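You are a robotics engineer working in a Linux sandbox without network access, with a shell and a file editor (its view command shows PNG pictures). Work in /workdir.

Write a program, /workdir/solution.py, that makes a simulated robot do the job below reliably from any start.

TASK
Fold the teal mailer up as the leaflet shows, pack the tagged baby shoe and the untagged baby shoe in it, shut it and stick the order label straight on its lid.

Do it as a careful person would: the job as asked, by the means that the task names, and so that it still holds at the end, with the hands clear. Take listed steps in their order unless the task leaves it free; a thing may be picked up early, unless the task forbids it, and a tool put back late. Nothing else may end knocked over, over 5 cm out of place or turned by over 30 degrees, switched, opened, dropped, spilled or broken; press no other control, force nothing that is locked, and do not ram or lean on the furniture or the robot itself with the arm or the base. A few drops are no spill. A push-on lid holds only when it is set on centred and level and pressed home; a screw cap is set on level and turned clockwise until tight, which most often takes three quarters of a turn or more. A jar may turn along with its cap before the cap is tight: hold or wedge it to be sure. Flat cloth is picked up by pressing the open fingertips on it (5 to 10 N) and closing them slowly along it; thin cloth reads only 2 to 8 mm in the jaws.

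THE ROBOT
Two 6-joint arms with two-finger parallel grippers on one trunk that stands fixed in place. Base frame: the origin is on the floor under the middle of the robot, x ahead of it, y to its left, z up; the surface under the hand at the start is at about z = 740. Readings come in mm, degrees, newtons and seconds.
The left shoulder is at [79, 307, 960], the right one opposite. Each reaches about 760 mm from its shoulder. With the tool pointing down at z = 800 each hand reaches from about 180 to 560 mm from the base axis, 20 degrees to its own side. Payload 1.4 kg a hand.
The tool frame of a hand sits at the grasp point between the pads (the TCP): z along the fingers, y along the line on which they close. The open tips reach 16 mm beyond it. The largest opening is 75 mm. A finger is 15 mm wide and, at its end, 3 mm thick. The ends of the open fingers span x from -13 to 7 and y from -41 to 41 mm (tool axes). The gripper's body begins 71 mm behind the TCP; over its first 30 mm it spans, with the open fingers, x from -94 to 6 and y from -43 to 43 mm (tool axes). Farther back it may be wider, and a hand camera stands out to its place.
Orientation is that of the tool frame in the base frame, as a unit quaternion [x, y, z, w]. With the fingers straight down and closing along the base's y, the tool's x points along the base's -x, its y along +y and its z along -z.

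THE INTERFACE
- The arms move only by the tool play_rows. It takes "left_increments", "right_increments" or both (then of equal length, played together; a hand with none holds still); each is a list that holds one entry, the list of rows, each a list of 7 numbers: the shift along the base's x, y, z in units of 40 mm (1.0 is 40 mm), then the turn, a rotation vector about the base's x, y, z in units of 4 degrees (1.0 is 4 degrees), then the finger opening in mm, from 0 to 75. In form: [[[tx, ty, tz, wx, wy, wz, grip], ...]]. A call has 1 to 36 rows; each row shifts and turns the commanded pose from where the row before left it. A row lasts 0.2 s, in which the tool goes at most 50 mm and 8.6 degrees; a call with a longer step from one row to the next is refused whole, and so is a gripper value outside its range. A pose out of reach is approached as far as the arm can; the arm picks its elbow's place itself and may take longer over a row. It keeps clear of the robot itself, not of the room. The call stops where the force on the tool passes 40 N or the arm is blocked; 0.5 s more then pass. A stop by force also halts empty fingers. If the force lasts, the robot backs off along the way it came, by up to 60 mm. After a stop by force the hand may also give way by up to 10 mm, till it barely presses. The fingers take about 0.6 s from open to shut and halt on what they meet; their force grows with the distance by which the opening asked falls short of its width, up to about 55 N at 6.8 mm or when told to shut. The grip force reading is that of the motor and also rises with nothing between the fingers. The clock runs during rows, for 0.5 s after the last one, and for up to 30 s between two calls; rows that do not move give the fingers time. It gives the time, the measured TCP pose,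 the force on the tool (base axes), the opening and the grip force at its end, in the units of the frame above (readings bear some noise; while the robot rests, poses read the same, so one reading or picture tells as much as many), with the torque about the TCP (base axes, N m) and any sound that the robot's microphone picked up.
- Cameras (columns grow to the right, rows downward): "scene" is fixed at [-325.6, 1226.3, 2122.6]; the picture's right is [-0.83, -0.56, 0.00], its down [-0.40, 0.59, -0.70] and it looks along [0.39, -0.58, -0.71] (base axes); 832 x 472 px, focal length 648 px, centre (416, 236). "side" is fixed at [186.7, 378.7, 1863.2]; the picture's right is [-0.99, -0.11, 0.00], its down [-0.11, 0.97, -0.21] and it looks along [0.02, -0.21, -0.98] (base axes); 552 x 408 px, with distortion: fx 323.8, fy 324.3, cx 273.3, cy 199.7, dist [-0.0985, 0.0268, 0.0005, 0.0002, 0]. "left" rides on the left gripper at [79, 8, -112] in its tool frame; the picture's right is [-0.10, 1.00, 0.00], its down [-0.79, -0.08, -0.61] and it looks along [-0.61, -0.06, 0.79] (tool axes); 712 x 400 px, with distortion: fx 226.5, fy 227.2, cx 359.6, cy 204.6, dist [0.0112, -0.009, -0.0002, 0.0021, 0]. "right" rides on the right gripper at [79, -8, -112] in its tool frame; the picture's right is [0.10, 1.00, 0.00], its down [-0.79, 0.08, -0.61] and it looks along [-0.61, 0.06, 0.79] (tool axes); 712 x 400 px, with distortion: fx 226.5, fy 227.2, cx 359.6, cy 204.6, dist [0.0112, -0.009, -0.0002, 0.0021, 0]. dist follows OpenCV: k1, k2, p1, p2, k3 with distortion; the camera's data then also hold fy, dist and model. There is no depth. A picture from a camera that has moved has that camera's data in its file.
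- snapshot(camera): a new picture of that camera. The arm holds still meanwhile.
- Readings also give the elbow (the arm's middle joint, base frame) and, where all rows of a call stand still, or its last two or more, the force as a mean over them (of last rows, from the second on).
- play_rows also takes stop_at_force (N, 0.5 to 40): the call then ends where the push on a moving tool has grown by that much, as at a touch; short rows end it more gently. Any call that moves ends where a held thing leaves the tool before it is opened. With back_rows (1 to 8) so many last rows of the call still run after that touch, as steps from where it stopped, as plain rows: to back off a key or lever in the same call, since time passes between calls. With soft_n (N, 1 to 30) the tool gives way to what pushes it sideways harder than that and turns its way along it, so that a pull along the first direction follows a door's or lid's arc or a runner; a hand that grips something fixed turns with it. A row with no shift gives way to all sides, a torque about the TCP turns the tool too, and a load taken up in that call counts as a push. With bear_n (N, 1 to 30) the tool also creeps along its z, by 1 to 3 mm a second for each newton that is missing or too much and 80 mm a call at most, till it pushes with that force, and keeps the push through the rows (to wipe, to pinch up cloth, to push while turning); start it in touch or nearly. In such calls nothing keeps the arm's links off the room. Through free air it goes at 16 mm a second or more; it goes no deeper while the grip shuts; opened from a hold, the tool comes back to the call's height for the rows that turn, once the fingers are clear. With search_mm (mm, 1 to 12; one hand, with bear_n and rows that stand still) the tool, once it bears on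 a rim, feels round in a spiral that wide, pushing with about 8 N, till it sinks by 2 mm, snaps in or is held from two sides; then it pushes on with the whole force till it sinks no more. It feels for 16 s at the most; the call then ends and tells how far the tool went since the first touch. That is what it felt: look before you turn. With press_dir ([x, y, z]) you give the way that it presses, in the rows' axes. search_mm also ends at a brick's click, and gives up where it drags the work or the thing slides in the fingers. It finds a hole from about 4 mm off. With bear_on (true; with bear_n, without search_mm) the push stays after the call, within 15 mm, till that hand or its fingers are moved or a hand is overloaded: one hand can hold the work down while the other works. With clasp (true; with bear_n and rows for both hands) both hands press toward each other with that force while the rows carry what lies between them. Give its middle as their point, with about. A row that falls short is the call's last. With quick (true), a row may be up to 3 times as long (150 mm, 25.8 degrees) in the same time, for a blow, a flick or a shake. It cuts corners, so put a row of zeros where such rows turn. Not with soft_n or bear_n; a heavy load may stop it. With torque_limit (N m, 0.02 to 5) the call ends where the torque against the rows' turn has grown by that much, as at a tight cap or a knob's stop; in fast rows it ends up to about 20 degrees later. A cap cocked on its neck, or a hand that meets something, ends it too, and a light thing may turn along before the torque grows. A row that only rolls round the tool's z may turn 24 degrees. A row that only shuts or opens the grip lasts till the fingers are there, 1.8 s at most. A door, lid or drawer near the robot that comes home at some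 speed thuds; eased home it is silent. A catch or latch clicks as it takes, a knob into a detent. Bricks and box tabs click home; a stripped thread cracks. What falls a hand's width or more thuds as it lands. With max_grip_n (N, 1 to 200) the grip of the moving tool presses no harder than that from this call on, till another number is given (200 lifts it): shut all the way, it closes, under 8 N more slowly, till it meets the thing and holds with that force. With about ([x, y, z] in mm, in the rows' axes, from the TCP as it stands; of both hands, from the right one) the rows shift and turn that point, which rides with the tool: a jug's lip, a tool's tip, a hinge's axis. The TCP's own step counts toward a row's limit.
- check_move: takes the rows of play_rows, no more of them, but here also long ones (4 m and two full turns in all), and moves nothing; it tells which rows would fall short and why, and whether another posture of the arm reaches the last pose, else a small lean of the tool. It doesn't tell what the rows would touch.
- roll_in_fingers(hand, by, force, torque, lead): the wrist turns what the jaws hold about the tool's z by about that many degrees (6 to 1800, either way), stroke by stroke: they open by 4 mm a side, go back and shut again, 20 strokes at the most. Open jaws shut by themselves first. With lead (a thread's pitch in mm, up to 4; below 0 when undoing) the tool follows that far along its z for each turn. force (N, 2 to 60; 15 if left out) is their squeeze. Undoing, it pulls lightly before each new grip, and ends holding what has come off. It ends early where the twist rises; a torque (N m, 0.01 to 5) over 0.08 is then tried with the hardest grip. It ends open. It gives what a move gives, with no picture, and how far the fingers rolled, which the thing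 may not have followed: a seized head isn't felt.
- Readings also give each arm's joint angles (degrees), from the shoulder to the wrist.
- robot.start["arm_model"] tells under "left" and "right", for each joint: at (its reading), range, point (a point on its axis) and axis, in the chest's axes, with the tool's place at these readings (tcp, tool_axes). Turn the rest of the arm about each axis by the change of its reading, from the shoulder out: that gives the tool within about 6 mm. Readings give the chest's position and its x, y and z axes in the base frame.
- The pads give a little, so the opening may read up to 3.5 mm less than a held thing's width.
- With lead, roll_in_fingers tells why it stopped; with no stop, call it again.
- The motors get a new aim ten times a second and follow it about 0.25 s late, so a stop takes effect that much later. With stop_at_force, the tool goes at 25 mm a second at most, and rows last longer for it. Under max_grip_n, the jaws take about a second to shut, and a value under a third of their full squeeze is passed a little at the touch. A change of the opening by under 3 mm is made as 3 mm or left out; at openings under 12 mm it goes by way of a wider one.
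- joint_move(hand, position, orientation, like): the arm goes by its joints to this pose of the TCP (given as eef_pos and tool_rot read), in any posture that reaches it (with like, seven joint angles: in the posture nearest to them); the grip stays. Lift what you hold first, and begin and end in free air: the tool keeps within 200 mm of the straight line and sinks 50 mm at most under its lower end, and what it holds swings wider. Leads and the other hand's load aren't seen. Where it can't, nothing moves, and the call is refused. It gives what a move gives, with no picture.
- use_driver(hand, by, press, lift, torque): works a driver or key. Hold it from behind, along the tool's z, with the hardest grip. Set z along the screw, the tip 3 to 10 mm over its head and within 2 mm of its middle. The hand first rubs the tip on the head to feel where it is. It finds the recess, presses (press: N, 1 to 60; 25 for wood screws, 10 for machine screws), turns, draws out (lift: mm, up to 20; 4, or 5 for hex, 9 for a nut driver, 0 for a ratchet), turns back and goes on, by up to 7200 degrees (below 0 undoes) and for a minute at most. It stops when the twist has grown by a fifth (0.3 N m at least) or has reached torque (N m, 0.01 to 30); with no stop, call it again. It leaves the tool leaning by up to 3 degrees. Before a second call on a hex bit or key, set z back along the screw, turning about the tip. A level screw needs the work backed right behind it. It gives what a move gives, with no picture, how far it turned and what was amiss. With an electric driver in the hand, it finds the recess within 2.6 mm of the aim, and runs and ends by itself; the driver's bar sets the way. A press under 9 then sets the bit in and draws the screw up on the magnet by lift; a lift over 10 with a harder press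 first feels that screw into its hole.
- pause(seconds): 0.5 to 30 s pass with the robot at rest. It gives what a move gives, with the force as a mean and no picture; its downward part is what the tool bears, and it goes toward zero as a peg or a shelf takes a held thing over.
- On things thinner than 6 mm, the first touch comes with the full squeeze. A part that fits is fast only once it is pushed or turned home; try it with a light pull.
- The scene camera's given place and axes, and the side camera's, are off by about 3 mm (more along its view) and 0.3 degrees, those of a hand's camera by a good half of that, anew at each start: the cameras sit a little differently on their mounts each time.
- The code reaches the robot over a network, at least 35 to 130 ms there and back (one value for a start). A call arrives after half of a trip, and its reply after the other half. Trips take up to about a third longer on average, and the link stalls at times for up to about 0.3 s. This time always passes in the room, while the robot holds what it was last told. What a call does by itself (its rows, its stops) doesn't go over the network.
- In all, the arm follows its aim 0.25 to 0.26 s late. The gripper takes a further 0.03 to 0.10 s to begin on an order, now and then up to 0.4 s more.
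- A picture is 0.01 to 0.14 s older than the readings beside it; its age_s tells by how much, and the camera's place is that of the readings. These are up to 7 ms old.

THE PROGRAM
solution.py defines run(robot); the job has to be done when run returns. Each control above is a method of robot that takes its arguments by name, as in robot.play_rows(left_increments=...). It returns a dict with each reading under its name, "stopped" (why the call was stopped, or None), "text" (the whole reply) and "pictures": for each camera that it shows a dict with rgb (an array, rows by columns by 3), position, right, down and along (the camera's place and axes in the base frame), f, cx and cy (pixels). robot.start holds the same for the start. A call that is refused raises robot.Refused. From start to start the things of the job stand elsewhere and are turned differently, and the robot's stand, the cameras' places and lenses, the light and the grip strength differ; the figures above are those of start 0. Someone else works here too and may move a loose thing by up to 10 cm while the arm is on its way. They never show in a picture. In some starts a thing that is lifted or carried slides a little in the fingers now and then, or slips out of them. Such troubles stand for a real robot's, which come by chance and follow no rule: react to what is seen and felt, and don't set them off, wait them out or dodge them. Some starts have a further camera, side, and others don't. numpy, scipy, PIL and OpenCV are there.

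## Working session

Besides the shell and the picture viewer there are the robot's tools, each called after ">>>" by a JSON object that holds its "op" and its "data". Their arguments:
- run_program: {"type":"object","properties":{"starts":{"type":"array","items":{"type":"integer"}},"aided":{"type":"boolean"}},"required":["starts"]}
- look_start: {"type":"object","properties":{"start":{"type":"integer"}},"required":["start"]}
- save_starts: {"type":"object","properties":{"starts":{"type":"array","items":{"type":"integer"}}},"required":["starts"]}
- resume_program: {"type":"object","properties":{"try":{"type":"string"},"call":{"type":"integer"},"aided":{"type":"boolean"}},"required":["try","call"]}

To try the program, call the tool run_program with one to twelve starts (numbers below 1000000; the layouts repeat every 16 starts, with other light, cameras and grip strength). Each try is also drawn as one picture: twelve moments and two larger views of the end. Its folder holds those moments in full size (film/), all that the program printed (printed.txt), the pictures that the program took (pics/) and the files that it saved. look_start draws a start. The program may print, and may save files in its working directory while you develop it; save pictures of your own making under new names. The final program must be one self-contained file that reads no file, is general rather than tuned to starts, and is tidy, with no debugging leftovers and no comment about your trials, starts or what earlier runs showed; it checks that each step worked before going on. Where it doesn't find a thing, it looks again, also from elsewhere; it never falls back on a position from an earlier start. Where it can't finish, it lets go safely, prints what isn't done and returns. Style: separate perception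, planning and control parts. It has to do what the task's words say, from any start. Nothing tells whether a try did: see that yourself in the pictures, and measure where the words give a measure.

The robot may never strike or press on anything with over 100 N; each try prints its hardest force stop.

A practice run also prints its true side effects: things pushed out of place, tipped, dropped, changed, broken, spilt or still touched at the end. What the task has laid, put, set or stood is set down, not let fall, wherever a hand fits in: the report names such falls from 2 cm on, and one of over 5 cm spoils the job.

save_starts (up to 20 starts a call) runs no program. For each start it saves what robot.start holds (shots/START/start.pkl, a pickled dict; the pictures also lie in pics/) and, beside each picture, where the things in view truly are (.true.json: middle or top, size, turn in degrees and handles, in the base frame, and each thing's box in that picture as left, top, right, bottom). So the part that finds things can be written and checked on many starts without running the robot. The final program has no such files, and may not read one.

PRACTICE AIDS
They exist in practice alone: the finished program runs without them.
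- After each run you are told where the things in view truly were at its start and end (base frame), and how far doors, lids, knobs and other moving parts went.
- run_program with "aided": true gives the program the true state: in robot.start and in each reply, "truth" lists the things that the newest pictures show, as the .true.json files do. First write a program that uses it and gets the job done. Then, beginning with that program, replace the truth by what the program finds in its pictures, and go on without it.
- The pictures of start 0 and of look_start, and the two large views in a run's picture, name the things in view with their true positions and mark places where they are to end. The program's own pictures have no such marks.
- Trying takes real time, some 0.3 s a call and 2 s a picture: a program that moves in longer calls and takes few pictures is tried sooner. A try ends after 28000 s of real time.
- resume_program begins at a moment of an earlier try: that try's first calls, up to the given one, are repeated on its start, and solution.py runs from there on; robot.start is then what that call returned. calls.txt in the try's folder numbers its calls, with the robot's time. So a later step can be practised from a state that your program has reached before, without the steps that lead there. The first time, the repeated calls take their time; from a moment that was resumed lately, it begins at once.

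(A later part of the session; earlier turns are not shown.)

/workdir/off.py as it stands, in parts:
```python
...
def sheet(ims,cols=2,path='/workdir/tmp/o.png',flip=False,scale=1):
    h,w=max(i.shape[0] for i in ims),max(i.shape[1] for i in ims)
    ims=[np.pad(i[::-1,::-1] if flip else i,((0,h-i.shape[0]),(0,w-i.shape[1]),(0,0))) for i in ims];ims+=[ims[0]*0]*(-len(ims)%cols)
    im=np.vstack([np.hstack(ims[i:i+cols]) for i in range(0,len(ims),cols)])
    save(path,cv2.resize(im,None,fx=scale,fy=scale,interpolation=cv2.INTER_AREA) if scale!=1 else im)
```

```bash
cd /workdir; cat dryall.sh; cat $(grep -o "dry[a-z0-9_]*\.py" dryall.sh | head -1)
```

```text
#!/bin/bash
cd /workdir; export OMP_NUM_THREADS=1
a=${1:-"0 1 2 3 4 5 6 7"}; b=${2:-"8 9 10 11 12 13 14 15"}
timeout 570 python3 dry2.py $a > tmp/d1.txt 2>&1 & timeout 570 python3 dry2.py $b > tmp/d2.txt 2>&1; wait; cat tmp/d1.txt tmp/d2.txt | grep -v "^ *$" | grep -v "room front" | cut -c1-700
"""kinematic dry run of lib2 with truth for perception: python3 dry2.py layouts..."""
import sys,os,time,pickle,traceback
sys.path.insert(0,'/workdir')
import lib2
from lib2 import *
from util import load,truth
np.set_printoptions(suppress=True,precision=1,linewidth=200)
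POSES=pickle.load(open('/workdir/tmp/poses.pkl','rb'))
class Fake:
    Refused=RuntimeError
    def __init__(s,n):
        s.start=load(n);s.r={k:v for k,v in s.start.items() if k.startswith(('left_','right_'))};s.t=0;s.calls=0;s.shots=0
    def reply(s): return dict(s.r,stopped=None,text='',clock=s.t,pictures=s.start['pictures'])
    def snapshot(s,camera): s.shots+=1;return s.reply()
    def play_rows(s,**k):
        s.calls+=1;n=0
        for h in HANDS:
            rows=k.get(h+'_increments',[[]])[0];n=max(n,len(rows))
            for row in rows: assert np.linalg.norm(row[:3])*40<=50 and np.linalg.norm(row[3:6])*4<=8.6,('row too long',row)
        s.t+=.2*n+.6
        for h in HANDS:
            a=s.rig[h];T=forward(h,a.aim);s.r[h+'_eef_pos']=T[:3,3];s.r[h+'_tool_rot']=Rotation.from_matrix(T[:3,:3]).as_quat();s.r[h+'_width']=a.opening
        return s.reply()
def fmt(F): return f'({F[0,3]:.0f},{F[1,3]:.0f},{heading(F):.0f})'
play=Rig.play
def checked(s,tracks,**o):
    job=G['job'];st=[f for f in traceback.extract_stack() if f.filename.endswith('lib2.py')]
    names=[f.name for f in st];trav='travel' in names or 'rest' in names
    tag=G['step']+':'+next((f'{f.name}{f.lineno}' for f in st[::-1] if f.name not in('play','move','go','work','travel','rest','approach','grip','settle','bear_down')),'')
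    fix=Blocks(job.room.fixtures()+job.room.shoe_boxes()) if job.room.label is not None else None
    card=Blocks(job.mailer.boxes()) if job.mailer else None
    N=len(next(iter(tracks.values())))
    for i in range(N):
        Sp={};v={}
        for h in HANDS:
            q,w,tq=tracks[h][i] if h in tracks else (s[h].aim,s[h].opening,s[h].torque)
            Sp[h]=s[h].model.spheres(q,w)
            if h in tracks:
                v['own'+h[0]]=(own_gap(Sp[h]),10);v['mg'+h[0]]=(joint_margin(q+tq/Arm.STIFFNESS),2);v['tab'+h[0]]=((Sp[h][48:,2]-Sp[h][48:,3]).min()-740,5);v['trunk'+h[0]]=(Blocks(STAND).clearance(Sp[h][:-4]),10)
                if fix and 'pick_' not in ' '.join(names) : v['fix'+h[0]]=(fix.clearance(Sp[h]),6)
                if card and trav and 0<i<N-1: v['card'+h[0]]=(card.clearance(Sp[h]),-7.5)
        v['hh']=(clearance(*Sp.values()),4)
        for k,(x,lim) in v.items():
            if x<lim: W[tag,k]=min(W.get((tag,k),1e9),x)
    return play(s,tracks,**o)
Rig.play=checked
G={}
_reach=ArmModel.reach
def reach(s,tool):
    q=_reach(s,tool);g=gap(tool,s.tool_at(q))
    if g[0]+g[1]>6:
        st=[f for f in traceback.extract_stack() if f.filename.endswith('lib2.py')]
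        if 'plan_travel' not in [f.name for f in st]:
            G['bad']=(s.joints(tool).round(),apply(tool,TIP).round());k=(G['step']+':'+next(f'{f.name}{f.lineno}' for f in st[::-1] if f.name not in('play','move','go','work')),'lean'+s.hand[0]);W[k]=max(W.get(k,0),g[0]+g[1])
    return q
ArmModel.reach=reach
def look(s,*hands,doubtful=None):
    G['robot'].shots+=len(hands);return 0.
Worker.look=look
Job.pinch=lambda s,hand,what:s.rig.grip(hand,0)
Job.holds_shoe=lambda s,h:True
lib2.find_shoe_near=lambda p,e,o:e
lib2.shoe_lies_at=lambda p,s:True
lib2.find_label=lambda p,g,*a:g
_ls=Job.lock_side
def find_mailer(s): c,y=POSES[G['n']];s.mailer=Mailer(planar(c[0],c[1],y))
def calibrate(s,heights,count):
    s.rest('right')
    for hand in HANDS:
        s.rest(OTHER[hand])
        ways=calibration_ways(s.rig.models[hand],s.rig.develop(hand,s.rig.robot.start),s.mailer.frame,s.obstacles(),heights,count,s.rig[hand].aim)
        if len(ways)<count: print('   few calib ways',hand,len(ways))
        for way in ways: s.travel(hand,way);s.rig.snapshot(hand)
def survey(s):
    for hand in HANDS[::-1]:
        for way in (outward_way(hand),rest_way(hand)): s.travel(hand,way)
    T=truth(G['n']);pics=[s.rig.develop(c,s.rig.robot.start) for c in ('scene','side') if c in s.rig.robot.start['pictures']]
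    outline,foot=find_table(pics);foot=outline[:,0].min()+492;t=T['order label']
    lab=shift(*t['centre'])@turn(Z,t['yaw'])
    s.room=Room(outline,foot,lab,[planar(*t['centre'][:2],t['yaw']) for n,t in T.items() if 'shoe' in n])
    print('   room front',outline[:,0].min(),'foot',foot,'label',fmt(lab),'shoes',*map(fmt,s.room.shoes))
_work=Worker.work
def work(s,hand,*legs,**o):
    if G['step'].startswith('lock') and o.get('max_grip_n')==200: s.rig.clicks+=2
    return _work(s,hand,*legs,**o)
Worker.work=work
_slide=Job.slide
def slide(s,route): k=plan_stroke(route,s.room,s.rig.models);_slide(s,route);G['moves'].append('slide'+fmt(s.mailer.frame)+str([tuple(map(int,v[:2])) for v in k.spots.values()]).replace(' ',''))
Job.slide=slide
_carry=Job.carry
def carry(s,route): _carry(s,route);G['moves'].append('carry'+fmt(s.mailer.frame))
Job.carry=carry
_put=Job.put_shoe
def put(s,grip,spot,*a): _put(s,grip,spot,*a);G['moves'].append(f'shoe-{grip.hand[0]}{grip.awkwardness:.0f}'+fmt(spot))
Job.put_shoe=put
SUB={'find_mailer':find_mailer,'calibrate':calibrate,'survey_room':survey}
for n in map(int,sys.argv[1:]):
    F=Fake(n);job=Job(F);F.rig=job.rig;W={};G.update(n=n,job=job,robot=F,moves=[]);t0=time.process_time();slow=[];seen=set()
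    print('LAYOUT',n)
    for name,f,*args in Job.STEPS:
        if os.environ.get('UNTIL','$') in name: break
        G['step']=name;t=time.process_time()
        try: SUB.get(f.__name__,f)(job,*args)
        except Failed as e:
            print('   FAILED',name,e,G.get('bad'),[f'{x.name}:{x.lineno}' for x in traceback.extract_tb(e.__traceback__)][1:]);break
        if 'choose' in name: new=[v for v in job.stances.values() if id(v) not in seen and not seen.add(id(v))];G['moves']+=[f'STANCE{fmt(v.frame)}={v.least:.0f}' for v in new]
        if time.process_time()-t>4: slow.append(f'{name}:{time.process_time()-t:.0f}')
    print('  ',*G['moves'],job.lid_side,job.label_grip and (job.lid.hand,job.label_grip.skew,job.label_grip.camera_side))
    print('   sim',round(F.t),'calls',F.calls,'shots',F.shots,'cpu',round(time.process_time()-t0),slow)
    print('  ','; '.join(f'{l} {k}={v:.0f}' for (l,k),v in W.items()),flush=True)
```

```bash
cd /workdir && sed -n '200,362p' src/d_routes.py
```

```text
def room_on_route(mailer, route):
    """Spheres that cover the mailer on a route."""
    points = np.vstack([apply(frame, rim_of(mailer)) for frame in route[:1] + along(route, 30)])
    return np.c_[points, np.full(len(points), 15.0)]


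class Stroke:
    """Both hands press on the flat blank and slide it along; the ways lie in the base frame.

    The fingers creep on the card, so they go a little too far, and they press on small panels, where they hold best."""

    FORCE = 10.0
    SPOTS = raised(mirrored([(112, -90), (177, 0), (115, 0), (112, 90), (102, 195), (50, 268)]), CARD)

    def __init__(self, start, goal, spots):
        self.start, self.goal, self.spots = start, goal, spots

    def spot(self, hand, t):
        return apply(blend(self.start, self.goal, t), self.spots[hand])

    def way(self, hand, t, push=(0, 0, 0)):
        out = (self.spot(hand, 0.5) - arm_root(hand)) * (1, 1, 0)
        lean = np.cross(unit(out), Z) * np.interp(np.linalg.norm(out), (240, 480), (0, 32)) - X * SIDE[hand] * 12
        rotation = spin(lean) @ spin(Z * -SIDE[hand] * 20) @ DOWN
        return Way(place(rotation, TIP, self.spot(hand, t)), 0, push)

    def landing(self, hand):
        return [self.way(hand, 0).lifted(4)] + [self.way(hand, 0, -force * Z) for force in (1, 3, self.FORCE)]

    def sliding(self, hand):
        length = max(np.linalg.norm(self.spot(who, 1) - self.spot(who, 0)) for who in HANDS)
        ways = []
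        for t in np.linspace(0, 1.08 + 5 / (length + 5), int(length / 30) + 3):
            onward = 100 * (self.spot(hand, t + 0.01) - self.spot(hand, t))
            apart = unit(self.spot(hand, t) - self.spot(OTHER[hand], t))
            ways.append(self.way(hand, t, self.FORCE * (0.52 * onward / (np.linalg.norm(onward) + 2) + apart / 12 - Z)))
        last = ways[-1].tool
        return ways + [Way(last, 0, -4 * Z), Way(last, 0), Way(last, 0).lifted(15), Way(last, 0).lifted(70)]


def plan_stroke(route, room, models):
    """A stroke over the first part of a route; a shorter one where the hands would be cramped."""
    obstacles, times = Blocks(room.fixtures() + room.shoe_boxes() + STAND), (0, 0.6, 1.2)

    def alone(goal, hand, spot):
        stroke = Stroke(route[0], goal, {hand: spot})
        return sum(strain(models[hand], stroke.way(hand, t).lifted(height), obstacles)
                   + shortfall(room.support(stroke.spot(hand, t)), 35) / 2 for t in times for height in (0, 75)), spot

    def together(goal, choice):
        costs, spots = zip(*choice)
        stroke = Stroke(route[0], goal, dict(zip(HANDS, spots)))
        apart = np.array([stroke.spot("left", t) - stroke.spot("right", t) for t in times])
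        return sum(costs) + shortfall(apart[:, 1].min(), 130) + shortfall(np.linalg.norm(apart[0]), 290) / 100, stroke

    distance, angle = gap(*route[:2])
    options = []
    for halvings in range(3):
        goal = blend(*route[:2], 0.5**halvings / np.ceil(max(distance / 220, angle / 52, 1e-3)))
        for choice in itertools.product(*[[alone(goal, hand, spot) for spot in Stroke.SPOTS] for hand in HANDS]):
            cost, stroke = together(goal, choice)
            options.append((cost + 50 * halvings, stroke))
    return min(options, key=lambda option: option[0])[1]


def plan_carry(mailer, route, room, models):
    """A hand, its pinch on the front wall in the mailer's frame, and as much of a route as it can draw it along."""
    obstacles, frames = Blocks(room.fixtures() + STAND), route[:1] + along(route, 60)
    lean = 90 - mailer.folds["front"]
    options = []
    for hand, side, tilt, x in itertools.product(HANDS, (1, -1), (-15, 0, 20, 35), (-25, 25)):
        rotation = facing(ray(0.6 * lean - 90, Y), side * X) @ spin(Y * -tilt)
        way = Way(pose(rotation, (x, -WALL_Y - 40 * sind(lean), 40)), 36)
        costs = np.cumsum([strain(models[hand], way.on(frame), obstacles) for frame in frames]) + abs(tilt - 15) / 20
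        above = [strain(models[hand], way.lifted(70).on(frame), obstacles) for frame in frames]
        options += [(above[0] + costs[last] + above[last] + 40 * np.sqrt(len(frames) - 1 - last), hand, way,
                     frames[1:last + 1]) for last in range(1, len(frames))]
    return min(options, key=lambda option: option[0])[1:]


class ShoeGrip:
    """A grip across a shoe's middle, pitched along the shoe; a skew or a roll helps where reach is short."""

    HEIGHT, OPENING = 20.0, 72.0

    def __init__(self, hand, turned, pitch, skew, roll):
        self.hand = hand
        self.holding = spin(Y * -pitch) @ DOWN
        self.taking = spin(Z * (turned + skew)) @ spin(X * roll) @ self.holding
        self.awkwardness = abs(pitch - 10) / 10 + abs(skew) / 3 + abs(roll) / 1.5

    def take(self, shoe):
        return Way(place(self.taking, TIP, self.HEIGHT * Z), self.OPENING).on(shoe)

    def put(self, spot):
        return Way(place(self.holding, TIP, (self.HEIGHT + 1) * Z), 0).on(spot)

    def load(self):
        """Spheres that cover the held shoe, in the tool's frame."""
        ends = np.array([[-36, 0, 0], [36, 0, 0]]) @ self.holding + TIP
        return beads(*ends, 22, 4)


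def plan_shoe_grip(shoe, spots, obstacles, models):
    """The best grip on a shoe that is to go to a spot, given for each hand that may do it."""
    def cost(grip):
        ways = [grip.take(shoe), grip.take(shoe).lifted(70), grip.put(spots[grip.hand])]
        return grip.awkwardness + sum(strain(models[grip.hand], way, obstacles) for way in ways)

    grips = [ShoeGrip(*choice) for choice in
             itertools.product(spots, (0, 180), (-10, 10, 25, 40), (0, -15, 15), (0, -12, 12, -24, 24))]
    best = (np.inf, None)
    for grip in sorted(grips, key=lambda grip: grip.awkwardness):
        if grip.awkwardness < best[0] and cost(grip) < best[0]:
            best = (cost(grip), grip)
    return best[1]


def box_spots(frame, y):
    """For each hand the frame in which it sets a shoe down in the box."""
    return {hand: frame @ shift(0, y, 1) @ turn(Z, 90 - 90 * SIDE[hand]) for hand in HANDS}


class Packing:
    """The hands that have shoes on their side put them in the box."""

    ROWS = (23.0, -25.0)

    def __init__(self, shoes):
        self.name, self.hands = "shoes", {nearer_hand(shoe) for shoe in shoes}

    def ways(self):
        return [(hand, ShoeGrip(hand, 0, 25, 0, 0).put(box_spots(np.eye(4), y)[hand]).lifted(80))
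                for hand in sorted(self.hands) for y in self.ROWS]


def plan_parking(shoe, others, needed, room, models):
    """For the hand on its side, a free spot for a shoe that is in the way."""
    hand = nearer_hand(shoe)
    obstacles, grip = Blocks(room.fixtures() + STAND + others), ShoeGrip(hand, 0, 10, 0, 0)

    def cost(spot):
        ends = apply(spot, [(-60, 0, 0), (60, 0, 0)])
        return (shortfall(Blocks([shoe_box(spot)]).clearance(needed), 60) / 2 + gap(spot, shoe)[0] / 40
                + strain(models[hand], grip.take(spot), obstacles) + shortfall(obstacles.distance(ends).min(), 45)
                + sum(shortfall(room.support(end), 40) for end in ends))

    return {hand: min((planar(x, SIDE[hand] * y, SIDE[hand] * yaw) for x, y, yaw
                       in itertools.product(range(260, 581, 40), range(300, 661, 40), (0, 60))), key=cost)}


def plan_label_grips(label, room, models):
    """For each side that the camera may be on, the best pinch on the label, with its penalty."""
    hand = nearer_hand(label)
    obstacles = Blocks(room.fixtures()[:1] + STAND)

    def cost(grip):
        return abs(grip.skew) / 4 + sum(strain(models[hand], way.on(label), obstacles)
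                                        for way in (grip.hover(), grip.pinch(), grip.peeling()[-1]))

    grips = [min((LabelGrip(hand, skew, side) for skew in range(-32, 33, 8)), key=cost) for side in (1, -1)]
    return [(cost(grip), grip) for grip in grips]
```

```bash
cd /workdir && sed -n '/^def label_evidence\|^def is_white\|^def find_feeder\|^def find_label\|^def paper/,/^$/p' src/c_perception.py | head -5; grep -n "^def \|^class " src/c_perception.py; sed -n '/^def find_label/,$p' src/c_perception.py | head -120; ls runs/070*/pics | grep png | tr '\n' ' '; cut -c1-200 runs/070*/log.txt | tail -42
```

```text
def is_white(light, red, blue):
    return ramp(light, 85, 125) * ramp(np.hypot(red, blue), 0.19, 0.12)

def find_feeder(pictures, outline):
    """Frame of the label that the feeder offers to the robot, or None."""
11:class Picture:
87:def white_balance(picture):
95:def ramp(values, none, full):
99:def is_teal(light, red, blue):
103:def is_wood(light, red, blue):
107:def is_white(light, red, blue):
111:def is_pink(light, red, blue):
115:def mailer_evidence(*colours):
119:def shoe_evidence(*colours):
123:def feeder_evidence(light, red, blue):
127:def sample(image, pixels):
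142:class Chart:
182:def find_blank(pictures):
188:def find_table(pictures):
205:def find_shoes(pictures, outline, count, cell=4.0, area=TABLE_AREA):
220:def find_shoe_near(picture, expected, others):
231:def shoe_lies_at(picture, spot):
241:def find_feeder(pictures, outline):
249:def find_label(pictures, guess, reach=20.0, turned=12):
261:def outline_samples(polygon, spacing=4.0):
274:def edge_normals(picture, camera, points, normals, tangents):
283:def tealness(picture):
288:def profiles(image, pixels, normals, span):
295:def strongest(change, pixels, normals, least):
304:def find_edges(image, pixels, normals, span, contrast=8.0):
311:def find_steps(shade, pixels, normals, span):
317:def robust_steps(residuals, start, scale, damping, rounds=4):
329:def fit_blank(picture, blank, spans=(25, 16, 10, 6, 4, 3, 3)):
353:def view_of_blank(picture, blank):
365:def fingertip_pixels(picture, mount):
381:def calibrate_fingers(model, pictures):
390:def calibrate_arms(models, sessions):
422:def _panel_map():
430:def panel_at(points):
443:def in_plain_sight(frames, eye, points):
452:class MailerView:
517:class MailerTracker:
def find_label(pictures, guess, reach=20.0, turned=12):
    """Frame of the label near a guess and in its plane, or None."""
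    area = np.array([-1, 1, -1, 1]) * (reach + 60)
    chart = Chart(pictures, lambda *colours: 2 * is_white(*colours) - 1, guess, area, 1.0)
    frame, score = chart.match(LABEL_PATTERN, range(-turned, turned + 1), np.abs(chart.xy).max(-1) <= reach)
    return frame if score > 0.4 else None


# =============================================================================
# Perception: fitting outlines
# =============================================================================

def outline_samples(polygon, spacing=4.0):
    """Points along a counter-clockwise polygon, with their outward normals."""
    points, normals = [], []
    for a, b in zip(polygon, np.roll(polygon, -1, axis=0)):
        length = np.linalg.norm(b - a)
        if length >= 6:
            along = (b - a) / length
            for distance in np.linspace(2.5, length - 2.5, max(1, int(length / spacing))):
                points.append([*(a + along * distance), 0])
                normals.append([along[1], -along[0], 0])
    return np.array(points), np.array(normals)


def edge_normals(picture, camera, points, normals, tangents):
    """Pixels of edge points, and the unit image normals that point out of the shape."""
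    pixels = picture.project(points, camera)
    along = picture.project(points + tangents, camera) - pixels
    across = np.c_[along[:, 1], -along[:, 0]] / (np.linalg.norm(along, axis=1, keepdims=True) + 1e-9)
    outward = ((picture.project(points + normals, camera) - pixels) * across).sum(1)
    return pixels, across * np.sign(outward)[:, None]


def tealness(picture):
    light, red, blue = picture.colours()
    return (blue / 2 - red) * (light + 8)


def profiles(image, pixels, normals, span):
    """Values along the normals, half a pixel apart, to three pixels beyond the span."""
    offsets = np.arange(-span - 3, span + 3.01, 0.5)
    points = pixels[:, None] + normals[:, None] * offsets[None, :, None]
    return sample(image, points) if len(points) else np.zeros((0, len(offsets)))


def strongest(change, pixels, normals, least):
    """Pixels where a change along the normals peaks, and whether it is large enough."""
    best = np.clip(change.argmax(1), 1, change.shape[1] - 2)
    before, peak, after = (change[np.arange(len(best)), best + k] for k in (-1, 0, 1))
    fraction = np.clip(0.5 * (before - after) / (before - 2 * peak + after - 1e-6), -1, 1)
    offset = 0.5 * (best + fraction - (change.shape[1] - 1) / 2)
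    return pixels + normals * offset[:, None], (peak > least) & (before > 0) & (after > 0)


def find_edges(image, pixels, normals, span, contrast=8.0):
    """Searches along the normals for a fall from clearly positive to clearly negative values."""
    values = profiles(image, pixels, normals, span)
    fall = (values[:, 4:-8] - values[:, 8:-4]) * ((values[:, :-12] > contrast) & (values[:, 12:] < -contrast))
    return strongest(fall, pixels, normals, 0.7 * contrast)


def find_steps(shade, pixels, normals, span):
    """Searches along the normals for a step in shade, up or down."""
    values = profiles(shade, pixels, normals, span)
    return strongest(np.abs(values[:, 4:-8] - values[:, 8:-4]), pixels, normals, 0.12)


def robust_steps(residuals, start, scale, damping, rounds=4):
    """Gauss-Newton with Cauchy weights and a pull toward nought; gives the solution and its residuals."""
    x = np.array(start, float)
    for _ in range(rounds):
        r = residuals(x)
        jacobian = np.array([(residuals(x + 1e-3 * e) - r) / 1e-3 for e in np.eye(len(x))]).T
        weight = 1 / (1 + (r / scale) ** 2)
        x = x - np.linalg.solve(jacobian.T @ (jacobian * weight[:, None]) + np.diag(damping),
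                                jacobian.T @ (weight * r) + damping * x)
    return x, residuals(x)


def fit_blank(picture, blank, spans=(25, 16, 10, 6, 4, 3, 3)):
    """Pose of the camera over the flat blank and the outline points that it sees, or None."""
    image, camera = tealness(picture), invert(blank) @ picture.pose
    points, normals = outline_samples(BLANK_OUTLINE)
    tangents = np.cross(Z, normals)
    for span in spans:
        points[:, 2] = np.where(((camera[:3, 3] - points) * normals).sum(1) > 0, CARD / 2, CARD)
        pixels, across = edge_normals(picture, camera, points, normals, tangents)
        edges, found = find_edges(image, pixels, across, span)
        found &= picture.shows(edges)
        if found.sum() < 40:
            return None

        def moved(x):
            return pose(spin(x[:3]) @ camera[:3, :3], camera[:3, 3] + x[3:])

        step, errors = robust_steps(
            lambda x: ((picture.project(points[found], moved(x)) - edges[found]) * across[found]).sum(1),
            np.zeros(6), span / 5, np.array([0.03] * 3 + [0.003] * 3))
        camera = moved(step)
    good = np.abs(errors) < 1.0
    return (camera, points[found][good]) if good.sum() >= 60 and good.mean() > 0.75 else None


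def view_of_blank(picture, blank):
    """The same, found afresh in the picture if the blank is not where it is expected."""
    view = fit_blank(picture, blank)
    if view is None:
        blank = find_blank([picture])
        view = None if blank is None else fit_blank(picture, blank)
    return view


FINGERTIPS = np.array([[5.5, -39.7, 16.0], [5.5, 39.7, 16.0]])


def fingertip_pixels(picture, mount):
    """Pixels of the two open fingertips in a hand camera's picture."""
    image = picture.rgb.max(2).astype(np.float32)
    tips = []
393_scene.png 401_scene.png 407_right.png 408_scene.png 411_right.png 412_scene.png 414_right.png 415_scene.png 417_right.png 418_scene.png 420_right.png 422_right.png 423_scene.png 425_right.png 426_scene.png 428_scene.png 435_right.png 437_right.png 444_right.png 445_left.png 446_scene.png 448_right.png 449_left.png 451_right.png 452_left.png 454_right.png 455_left.png 457_left.png 459_left.png 461_left.png 463_left.png 465_right.png 466_left.png 467_scene.png 469_right.png 470_left.png 471_scene.png [ -3.2 -55.8  64.1] [24.8  0.1 69.4]
LOOK 7  [419.0, -18.0, 741.0] -60.0 tilt 0 {'T': 98.2, 'lid': 82.7, 'F': 90.2, 'Lt': 88.0, 'Lw': 93.3, 'Li': 92.0, 'Lo': 89.6, 'B': 91.3, 'Rfe': 89.6, 'Rw': 89.2, 'Rt': 87.7}
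LOOK 9  [419.0, -18.0, 741.0] -60.0 tilt 0 {'lid': 89.4, 'Lt': 88.0, 'Lw': 93.3, 'Li': 92.0, 'Lo': 89.6, 'T': 91.3, 'F': 89.1, 'B': 91.3, 'Rfe': 89.5, 'Rw': 89.2, 'Rt': 87.7}
[24.6  0.  57.7]
LOOK 10  [422.0, -21.0, 741.0] -60.0 tilt 0 {'lid': 90.7, 'Lt': 88.0, 'Lw': 93.3, 'Li': 91.9, 'Lo': 89.6, 'F': 89.2, 'T': 90.9, 'B': 91.3, 'Rw': 89.2, 'Rfe': 89.5, 'Rt': 87.7}
CHECKPOINT pressed 375
[16.8  1.3 77.2]
LOOK 12  [422.0, -22.0, 741.0] -60.0 tilt 0 {'lid': 90.6, 'Lt': 87.9, 'F': 89.2, 'Lw': 93.3, 'T': 90.9, 'Li': 91.9, 'Lo': 89.6, 'B': 91.3, 'Rt': 87.7, 'Rfe': 89.5, 'Rw': 89.2}
LOOK 14  [423.0, -24.0, 741.0] -60.0 tilt 0 {'lid': 90.7, 'Lt': 87.9, 'Lw': 93.3, 'Li': 91.9, 'Lo': 89.6, 'F': 89.1, 'T': 91.0, 'B': 91.3, 'Rw': 89.2, 'Rt': 87.7, 'Rfe': 89.5}
LOOK 15  [423.0, -24.0, 741.0] -60.0 tilt 0 {'lid': 90.7, 'Lt': 87.9, 'Lw': 93.3, 'Li': 91.8, 'Lo': 89.6, 'T': 90.9, 'F': 89.1, 'B': 91.3, 'Rw': 89.2, 'Rt': 87.6}
[402.8 -89.4  76. ] 5.727067291537651 0 [815.0, 818.0] F [-3.7 -0.8  1.6]
w 0.3
LOOK 16  [423.0, -24.0, 741.0] -60.0 tilt 0 {'lid': 90.7, 'Lt': 87.9, 'Lw': 93.3, 'Li': 91.8, 'Lo': 89.6, 'T': 90.9, 'F': 89.1, 'B': 91.3, 'Rw': 89.2, 'Rt': 87.6}
[402.9 -87.1  83. ] 5.727067291537651 0 [815.0, 832.0] F [-2.3  1.4  1.2]
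LOOK 17  [423.0, -24.0, 741.0] -60.0 tilt 0 {'lid': 90.7, 'Lt': 87.8, 'Lw': 93.3, 'Li': 91.8, 'Lo': 89.6, 'T': 90.7, 'F': 89.1, 'B': 91.3, 'Rt': 87.6, 'Rw': 89.2, 'Ri': 91.7, 'Lfe': 89.5}
[ 18.3   5.8 112. ] -0.2729327084623492 41 [824.0, 880.0] F [-0.2  0.  -1.4]
CHECKPOINT held 398
LOOK 20  [423.0, -24.0, 741.0] -60.0 tilt 0 {'lid': 90.7, 'Lt': 87.8, 'Lw': 93.3, 'T': 90.7, 'F': 89.1, 'Li': 91.7, 'Lo': 89.5, 'Lfe': 89.5, 'Rt': 87.6, 'Rw': 89.2, 'B': 91.3}
[16.9 -4.9 72. ] -0.2729327084623492 14 [799.0, 825.0] F [0.4 1.1 1.5]
CHECKPOINT laid 401
LOOK 22  [424.0, -25.0, 741.0] -60.0 tilt 0 {'lid': 90.7, 'T': 91.6, 'F': 89.1, 'B': 91.3, 'Rt': 87.6, 'Rw': 89.2, 'Lt': 87.7, 'Lw': 93.3, 'Ri': 91.7, 'Li': 91.7, 'Ro': 89.5}
[17.4 -4.  72. ] -0.2729327084623492 21 [798.0, 825.0] F [-1.2  1.4  0.8]
LOOK 24  [424.0, -25.0, 741.0] -60.0 tilt 0 {'lid': 90.7, 'B': 91.3, 'T': 91.5, 'F': 89.2, 'Rt': 87.6, 'Rw': 89.2, 'Ri': 91.7, 'Ro': 89.5, 'Lt': 87.7, 'Lw': 93.3, 'Li': 91.7, 'Rfe': 89.5}
[17.1 -0.4 75. ] -0.2729327084623492 20 [798.0, 832.0] F [-0.1 -1.3  0.2]
5 [ 21.2 -30.8  64.2]
LOOK 26  [424.0, -25.0, 741.0] -60.0 tilt 0 {'lid': 90.7, 'T': 91.5, 'F': 89.2, 'B': 91.3, 'Rt': 87.6, 'Rw': 89.2, 'Rfe': 89.5, 'Ri': 91.7, 'Ro': 89.5, 'Lt': 87.7, 'Lw': 93.3}
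[17.9 -3.1 71. ] -0.2729327084623492 11 [798.0, 825.0] F [-0.   3.4 -0.1]
12 [ 20.1 -34.1  66.6]
LOOK 27  [424.0, -25.0, 741.0] -60.0 tilt 0 {'lid': 90.7, 'T': 91.5, 'F': 89.2, 'B': 91.3, 'Rt': 87.6, 'Rfe': 89.5, 'Rw': 89.2, 'Ri': 91.7, 'Lt': 87.7, 'Lw': 93.3, 'Ro': 89.5}
[17.4 -4.  70. ] -0.2729327084623492 9 [798.0, 823.0] F [ 0.6  1.1 -1.7]
20 [ 20.  -37.   68.5]
LOOK 28  [424.0, -25.0, 741.0] -60.0 tilt 0 {'lid': 90.7, 'T': 91.5, 'F': 89.2, 'B': 91.3, 'Rt': 87.6, 'Rw': 89.2, 'Lt': 87.7, 'Lw': 93.3, 'Ri': 91.7, 'Ro': 89.5, 'Li': 91.7}
[16.9 -4.9 69. ] -0.2729327084623492 10 [798.0, 821.0] F [-0.1  2.6 -0.4]
30 [ 18.4 -52.1  65.3]
LOOK 29  [424.0, -25.0, 741.0] -60.0 tilt 0 {'lid': 90.7, 'F': 89.2, 'T': 91.5, 'B': 91.3, 'Rt': 87.6, 'Rfe': 89.5, 'Rw': 89.2, 'Lt': 87.7, 'Lw': 93.3, 'Ri': 91.7, 'Li': 91.7}
[17.6 -7.6 59. ] -0.2729327084623492 3 [798.0, 800.0] F [-0.6  2.2 -0.9]
LOOK 30  [424.0, -25.0, 741.0] -60.0 tilt 0 {'lid': 90.7, 'B': 91.3, 'Rt': 87.6, 'Rw': 89.2, 'T': 91.4, 'Lt': 87.7, 'Lw': 93.3, 'F': 89.2, 'Ri': 91.7, 'Li': 91.6, 'Ro': 89.5}
[17.6 -7.6 59. ] -0.2729327084623492 3 [798.0, 800.0] F [-0.6  1.1 -0.2]
CHECKPOINT free 419
LOOK 33  [405.0, -36.0, 741.0] -63.0 tilt 0 {'lid': 78.2, 'T': 98.8, 'Lt': 87.6, 'Lw': 93.3, 'F': 89.2, 'Rt': 87.6, 'Rw': 89.2, 'B': 91.3, 'Li': 91.6, 'Lo': 89.5, 'Rfe': 89.5}
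[ 17.1 -29.   73. ] -2.272932708462349 10 [805.0, 821.0] F [ 0.3  0.5 -0.7]
CHECKPOINT last 423
```

```bash
cd /workdir && python3 - <<'E'
import cv2,glob,numpy as np
from off import sheet
d=glob.glob('runs/070*')[0]+'/pics/'
ims=[]
for n in ('435_right','437_right','444_right','445_left','448_right','449_left','465_right','466_left'):
    im=cv2.imread(d+n+'.png')[::-1,::-1,::-1].copy();cv2.putText(im,n,(5,15),0,.5,(255,0,0),1);ims.append(im)
sheet(ims,2,scale=0.9)
E
sed -n '1,260p' src/c_perception.py
```

```text
# =============================================================================
# Perception: pictures and colours
# =============================================================================

TEAL = np.array([75.0, 150.0, 157.0], np.float32)
_CORNERS = np.vstack([np.eye(3), -np.eye(3), unit(list(itertools.product((-1, 1), repeat=3)))])


class Picture:
    """A picture with its camera's lens and pose, and what is known of its pixels."""

    def __init__(self, camera, data, arms):
        self.camera, self.arms = camera, arms
        self.rgb = np.asarray(data["rgb"])
        self.height, self.width = self.rgb.shape[:2]
        self.focal = np.array([data["f"], data.get("fy", data["f"])], float)
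        self.centre = np.array([data["cx"], data["cy"]], float)
        self.distortion = np.array(data.get("dist", np.zeros(5)), float)
        axes = np.array([data["right"], data["down"], data["along"]], float).T
        self.pose = pose(Rotation.from_matrix(axes).as_matrix(), data["position"])
        self.gain = np.ones(3, np.float32)
        self.hidden = np.zeros(self.rgb.shape[:2], bool)

    def project(self, points, camera=None):
        """Pixels of points; those behind the camera or far off its axis come out far outside."""
        local = apply(invert(self.pose if camera is None else camera), points)
        depth = np.maximum(local[..., 2], 1e-3)
        x, y = local[..., 0] / depth, local[..., 1] / depth
        k1, k2, p1, p2, k3 = self.distortion
        r2 = np.minimum(x * x + y * y, 3.6)
        radial = 1 + r2 * (k1 + r2 * (k2 + r2 * k3))
        xc, yc = np.clip(x, -2, 2), np.clip(y, -2, 2)
        u = x * radial + 2 * p1 * xc * yc + p2 * (r2 + 2 * xc * xc)
        v = y * radial + p1 * (r2 + 2 * yc * yc) + 2 * p2 * xc * yc
        return np.clip(np.stack([u, v], -1) * self.focal + self.centre, -2e4, 2e4)

    def inside(self, pixels, border=4):
        return ((pixels >= border) & (pixels <= np.array([self.width, self.height]) - 1 - border)).all(-1)

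    def shows(self, pixels):
        """Which pixels lie in the picture and off the robot's arms."""
        u, v = np.moveaxis(np.clip(pixels, 0, (self.width - 1, self.height - 1)).round().astype(int), -1, 0)
        return self.inside(pixels) & ~self.hidden[v, u]

    def silhouette(self, polygons, shrink=1):
        """Mask of flat polygons in space, cut off just before the camera."""
        mask = np.zeros((self.height // shrink, self.width // shrink), np.uint8)
        points = np.vstack(polygons)
        cuts = np.cumsum([len(polygon) for polygon in polygons[:-1]], dtype=int)
        depths = np.split((points - self.pose[:3, 3]) @ self.pose[:3, 2] - 15, cuts)
        for polygon, pixels, depth in zip(polygons, np.split(self.project(points), cuts), depths):
            if depth.max() <= 0:
                continue
            if depth.min() < 0:
                after, beyond = np.roll(polygon, -1, axis=0), np.roll(depth, -1)
                crossing = polygon + (after - polygon) * (depth / (depth - beyond + 1e-9))[:, None]
                pixels = self.project(np.stack([polygon, crossing], 1)[np.c_[depth >= 0, depth * beyond < 0]])
            cv2.fillPoly(mask, [(((pixels + 0.5) / shrink - 0.5) * 8).round().astype(np.int32)], 1, shift=3)
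        return mask

    def register(self, models):
        """Takes a hand camera's pose from its arm's model, and marks the pixels that the arms hide."""
        if self.camera in HANDS:
            self.pose = models[self.camera].camera(self.arms[self.camera][0])
        mask = np.zeros(self.hidden.shape, np.uint8)
        for hand, (posture, opening) in self.arms.items():
            spheres = models[hand].spheres(posture[0], opening)
            parts = [*FINGERS, PALM, MOTOR]
            if hand != self.camera:
                parts += [STALK, WRIST_JOINTS, LOWER_LINK, UPPER_LINK]
            for part in parts:
                points = (spheres[part, None, :3] + (spheres[part, None, 3:] + 2) * _CORNERS).reshape(-1, 3)
                points = points[(points - self.pose[:3, 3]) @ self.pose[:3, 2] > 15]
                if len(points):
                    cv2.fillConvexPoly(mask, cv2.convexHull(self.project(points).astype(np.int32)), 1)
        self.hidden = mask > 0

    def colours(self):
        """Brightness, and how much redder and bluer than green each pixel is."""
        rgb = cv2.GaussianBlur(self.rgb.astype(np.float32), (0, 0), 0.6) * self.gain
        light = rgb.mean(2)
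        return light, (rgb[..., 0] - rgb[..., 1]) / (light + 8), (rgb[..., 2] - rgb[..., 1]) / (light + 8)


def white_balance(picture):
    """Gains that give the mailer its known colour, or None if the picture shows too little of it."""
    rgb = picture.rgb.astype(np.float32)
    teal = (np.minimum(rgb[..., 1], rgb[..., 2]) > 1.55 * rgb[..., 0]) & (rgb[..., 1] > 50)
    teal = cv2.erode(teal.astype(np.uint8), np.ones((7, 7), np.uint8)) > 0
    return TEAL / np.median(rgb[teal], axis=0) if teal.sum() > 300 else None


def ramp(values, none, full):
    return np.clip((values - none) / (full - none), 0, 1)


def is_teal(light, red, blue):
    return ramp(red, -0.2, -0.35)


def is_wood(light, red, blue):
    return ramp(blue, -0.09, -0.16) * ramp(blue, -0.6, -0.45) * ramp(red, -0.02, 0.04)


def is_white(light, red, blue):
    return ramp(light, 85, 125) * ramp(np.hypot(red, blue), 0.19, 0.12)


def is_pink(light, red, blue):
    return ramp(red, 0.08, 0.2) * ramp(blue, -0.08, 0.0) * ramp(light, 30, 50)


def mailer_evidence(*colours):
    return 1.3 * is_teal(*colours) - 0.7 * is_wood(*colours) - 0.3


def shoe_evidence(*colours):
    return 0.6 + 0.4 * is_pink(*colours) - 1.6 * np.maximum(is_wood(*colours), is_teal(*colours))


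def feeder_evidence(light, red, blue):
    return is_white(light, red, blue) - ramp(light, 115, 90) * ramp(blue, -0.05, 0.05) * ramp(red, -0.3, -0.2)


def sample(image, pixels):
    """Bilinear values of an image on a two-dimensional array of pixels."""
    pixels = pixels.astype(np.float32)
    if not pixels.size:
        return np.zeros(pixels.shape[:2] + image.shape[2:], image.dtype)
    return cv2.remap(image, pixels[..., 0], pixels[..., 1], cv2.INTER_LINEAR, borderMode=cv2.BORDER_REPLICATE)


# =============================================================================
# Perception: finding shapes on a plane
# =============================================================================

TABLE_AREA = (100.0, 900.0, -700.0, 800.0)


class Chart:
    """Evidence from several pictures, mapped on a part of a frame's xy plane; nought where nothing is seen."""

    def __init__(self, pictures, evidence, frame, area, cell):
        self.frame, self.cell, self.origin = frame, cell, np.array(area[::2], float)
        self.xy = np.stack(np.meshgrid(np.arange(*area[:2], cell), np.arange(*area[2:], cell)), -1)
        points = apply(frame, np.dstack([self.xy, 0 * self.xy[..., 0]]))
        total, weights = np.zeros((2, *self.xy.shape[:2]), np.float32)
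        for picture in pictures:
            pixels = picture.project(points)
            sight = picture.pose[:3, 3] - points
            sharpness = picture.focal[0] * np.abs(sight @ frame[:3, 2]) / (sight**2).sum(-1)
            weight = picture.shows(pixels) * sharpness
            total += weight * sample(evidence(*picture.colours()), pixels)
            weights += weight
        self.values, self.seen = total / (weights + 1e-3), weights > 0

    def match(self, parts, yaws, allowed=None):
        """Best place of a pattern of (polygon, weight) parts, later ones on top: its frame and its score up to 1."""
        reach = int(max(np.linalg.norm(polygon, axis=1).max() for polygon, _ in parts) / self.cell) + 1
        best = (-np.inf, None)
        for yaw in yaws:
            kernel = np.zeros((2 * reach + 1,) * 2, np.float32)
            for polygon, weight in parts:
                corners = polygon @ spin(Z * yaw)[:2, :2].T / self.cell + reach
                cv2.fillPoly(kernel, [(corners * 8).round().astype(np.int32)], weight, shift=3)
            scores = cv2.filter2D(self.values, -1, kernel / np.abs(kernel).sum(), borderType=cv2.BORDER_CONSTANT)
            if allowed is not None:
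                scores[~allowed] = -1
            at = np.unravel_index(scores.argmax(), scores.shape)
            if scores[at] > best[0]:
                best = (scores[at], self.frame @ shift(*self.xy[at]) @ turn(Z, yaw))
        return best[1], best[0]

    def within(self, polygon):
        mask = np.zeros(self.values.shape, np.uint8)
        cv2.fillPoly(mask, [((polygon - self.origin) / self.cell).round().astype(np.int32)], 1)
        return mask > 0


def find_blank(pictures):
    chart = Chart(pictures, mailer_evidence, planar(0, 0, 0), TABLE_AREA, 8.0)
    frame, score = chart.match([(BLANK_OUTLINE, 1)], range(0, 360, 5))
    return frame if score > 0.3 else None


def find_table(pictures):
    """The table's outline, and how far ahead the leaflet's foot stands."""
    wood, white = (Chart(pictures, kind, planar(0, 0, 0), TABLE_AREA, 4.0) for kind in (is_wood, is_white))
    bare = cv2.morphologyEx((wood.values > 0.5).astype(np.uint8), cv2.MORPH_OPEN, np.ones((7, 7), np.uint8))
    contours = sorted(cv2.findContours(bare, cv2.RETR_EXTERNAL, cv2.CHAIN_APPROX_SIMPLE)[0], key=cv2.contourArea)
    if not contours:
        raise Failed("the table is not in sight")
    large = [c for c in contours if cv2.contourArea(c) > 0.15 * cv2.contourArea(contours[-1])]
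    outline = (cv2.convexHull(np.vstack(large))[:, 0] * wood.cell + wood.origin).astype(np.float32)
    board = cv2.erode((white.values > 0.5).astype(np.uint8), np.ones((25, 3), np.uint8)) > 0
    board &= white.within(outline) & (white.xy[..., 0] > outline[:, 0].min() + 380)
    return outline, (white.xy[board][:, 0].min() if board.any() else outline[:, 0].max()) - 10.0


SHOE_PATTERN = [(rectangle(-68, 68, -33, 33), -0.6), (rectangle(-52, 52, -19, 19), 1)]


def find_shoes(pictures, outline, count, cell=4.0, area=TABLE_AREA):
    """Frames of up to so many shoes within an outline, x along each."""
    plane = shift(z=TABLE_Z + SHOE_HEIGHT / 2)
    chart, pink = (Chart(pictures, kind, plane, area, cell) for kind in (shoe_evidence, is_pink))
    allowed = chart.within(outline) & (cv2.blur(pink.values, (int(70 / cell),) * 2) > 0.025)
    shoes = []
    while len(shoes) < count and allowed.any():
        frame, score = chart.match(SHOE_PATTERN, np.arange(0, 180, 1.5 * cell), allowed)
        if score < 0.3:
            break
        shoes.append(shift(z=-SHOE_HEIGHT / 2) @ frame)
        allowed &= ~chart.within(apply(frame, raised(rectangle(-90, 90, -34, 34)))[:, :2])
    return shoes


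def find_shoe_near(picture, expected, others):
    """The shoe nearest to its expected frame, other known shoes aside, headed like that frame; or None."""
    area = np.repeat(expected[:2, 3], 2) + (-190, 190, -190, 190)
    shoes = [shoe for shoe in find_shoes([picture], rectangle(*area), 2, 2.5, area)
             if all(gap(shoe, other)[0] > min(35, gap(shoe, expected)[0]) for other in others)]
    if not shoes:
        return None
    shoe = min(shoes, key=lambda shoe: gap(shoe, expected)[0])
    return shoe @ turn(Z, 180 * (gap(shoe, expected)[1] > 90))


def shoe_lies_at(picture, spot):
    chart = Chart([picture], shoe_evidence, spot @ shift(z=SHOE_HEIGHT * 0.7), (-50, 50, -16, 16), 2.0)
    return (chart.values > 0).sum() > 0.35 * chart.seen.sum()


LABEL_SHAPE = rectangle(-LABEL_WIDTH / 2, LABEL_WIDTH / 2, -LABEL_LENGTH / 2, LABEL_LENGTH / 2)
LABEL_PATTERN = [(LABEL_SHAPE + 4 * np.sign(LABEL_SHAPE), -1), (LABEL_SHAPE, 1),
                 (LABEL_SHAPE - 4 * np.sign(LABEL_SHAPE), 0)]


def find_feeder(pictures, outline):
    """Frame of the label that the feeder offers to the robot, or None."""
    chart = Chart(pictures, feeder_evidence, shift(z=TABLE_Z + FEEDER_HEIGHT), TABLE_AREA, 4.0)
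    chart.values[~chart.within(outline) & (chart.values < 0)] = 0
    frame, score = chart.match([(FEEDER_TOP, -1), (LABEL_SHAPE, 2)], range(-165, -14, 3), chart.within(outline))
    return frame if score > 0.45 else None


def find_label(pictures, guess, reach=20.0, turned=12):
    """Frame of the label near a guess and in its plane, or None."""
    area = np.array([-1, 1, -1, 1]) * (reach + 60)
    chart = Chart(pictures, lambda *colours: 2 * is_white(*colours) - 1, guess, area, 1.0)
    frame, score = chart.match(LABEL_PATTERN, range(-turned, turned + 1), np.abs(chart.xy).max(-1) <= reach)
    return frame if score > 0.4 else None


# =============================================================================
# Perception: fitting outlines
# =============================================================================
```

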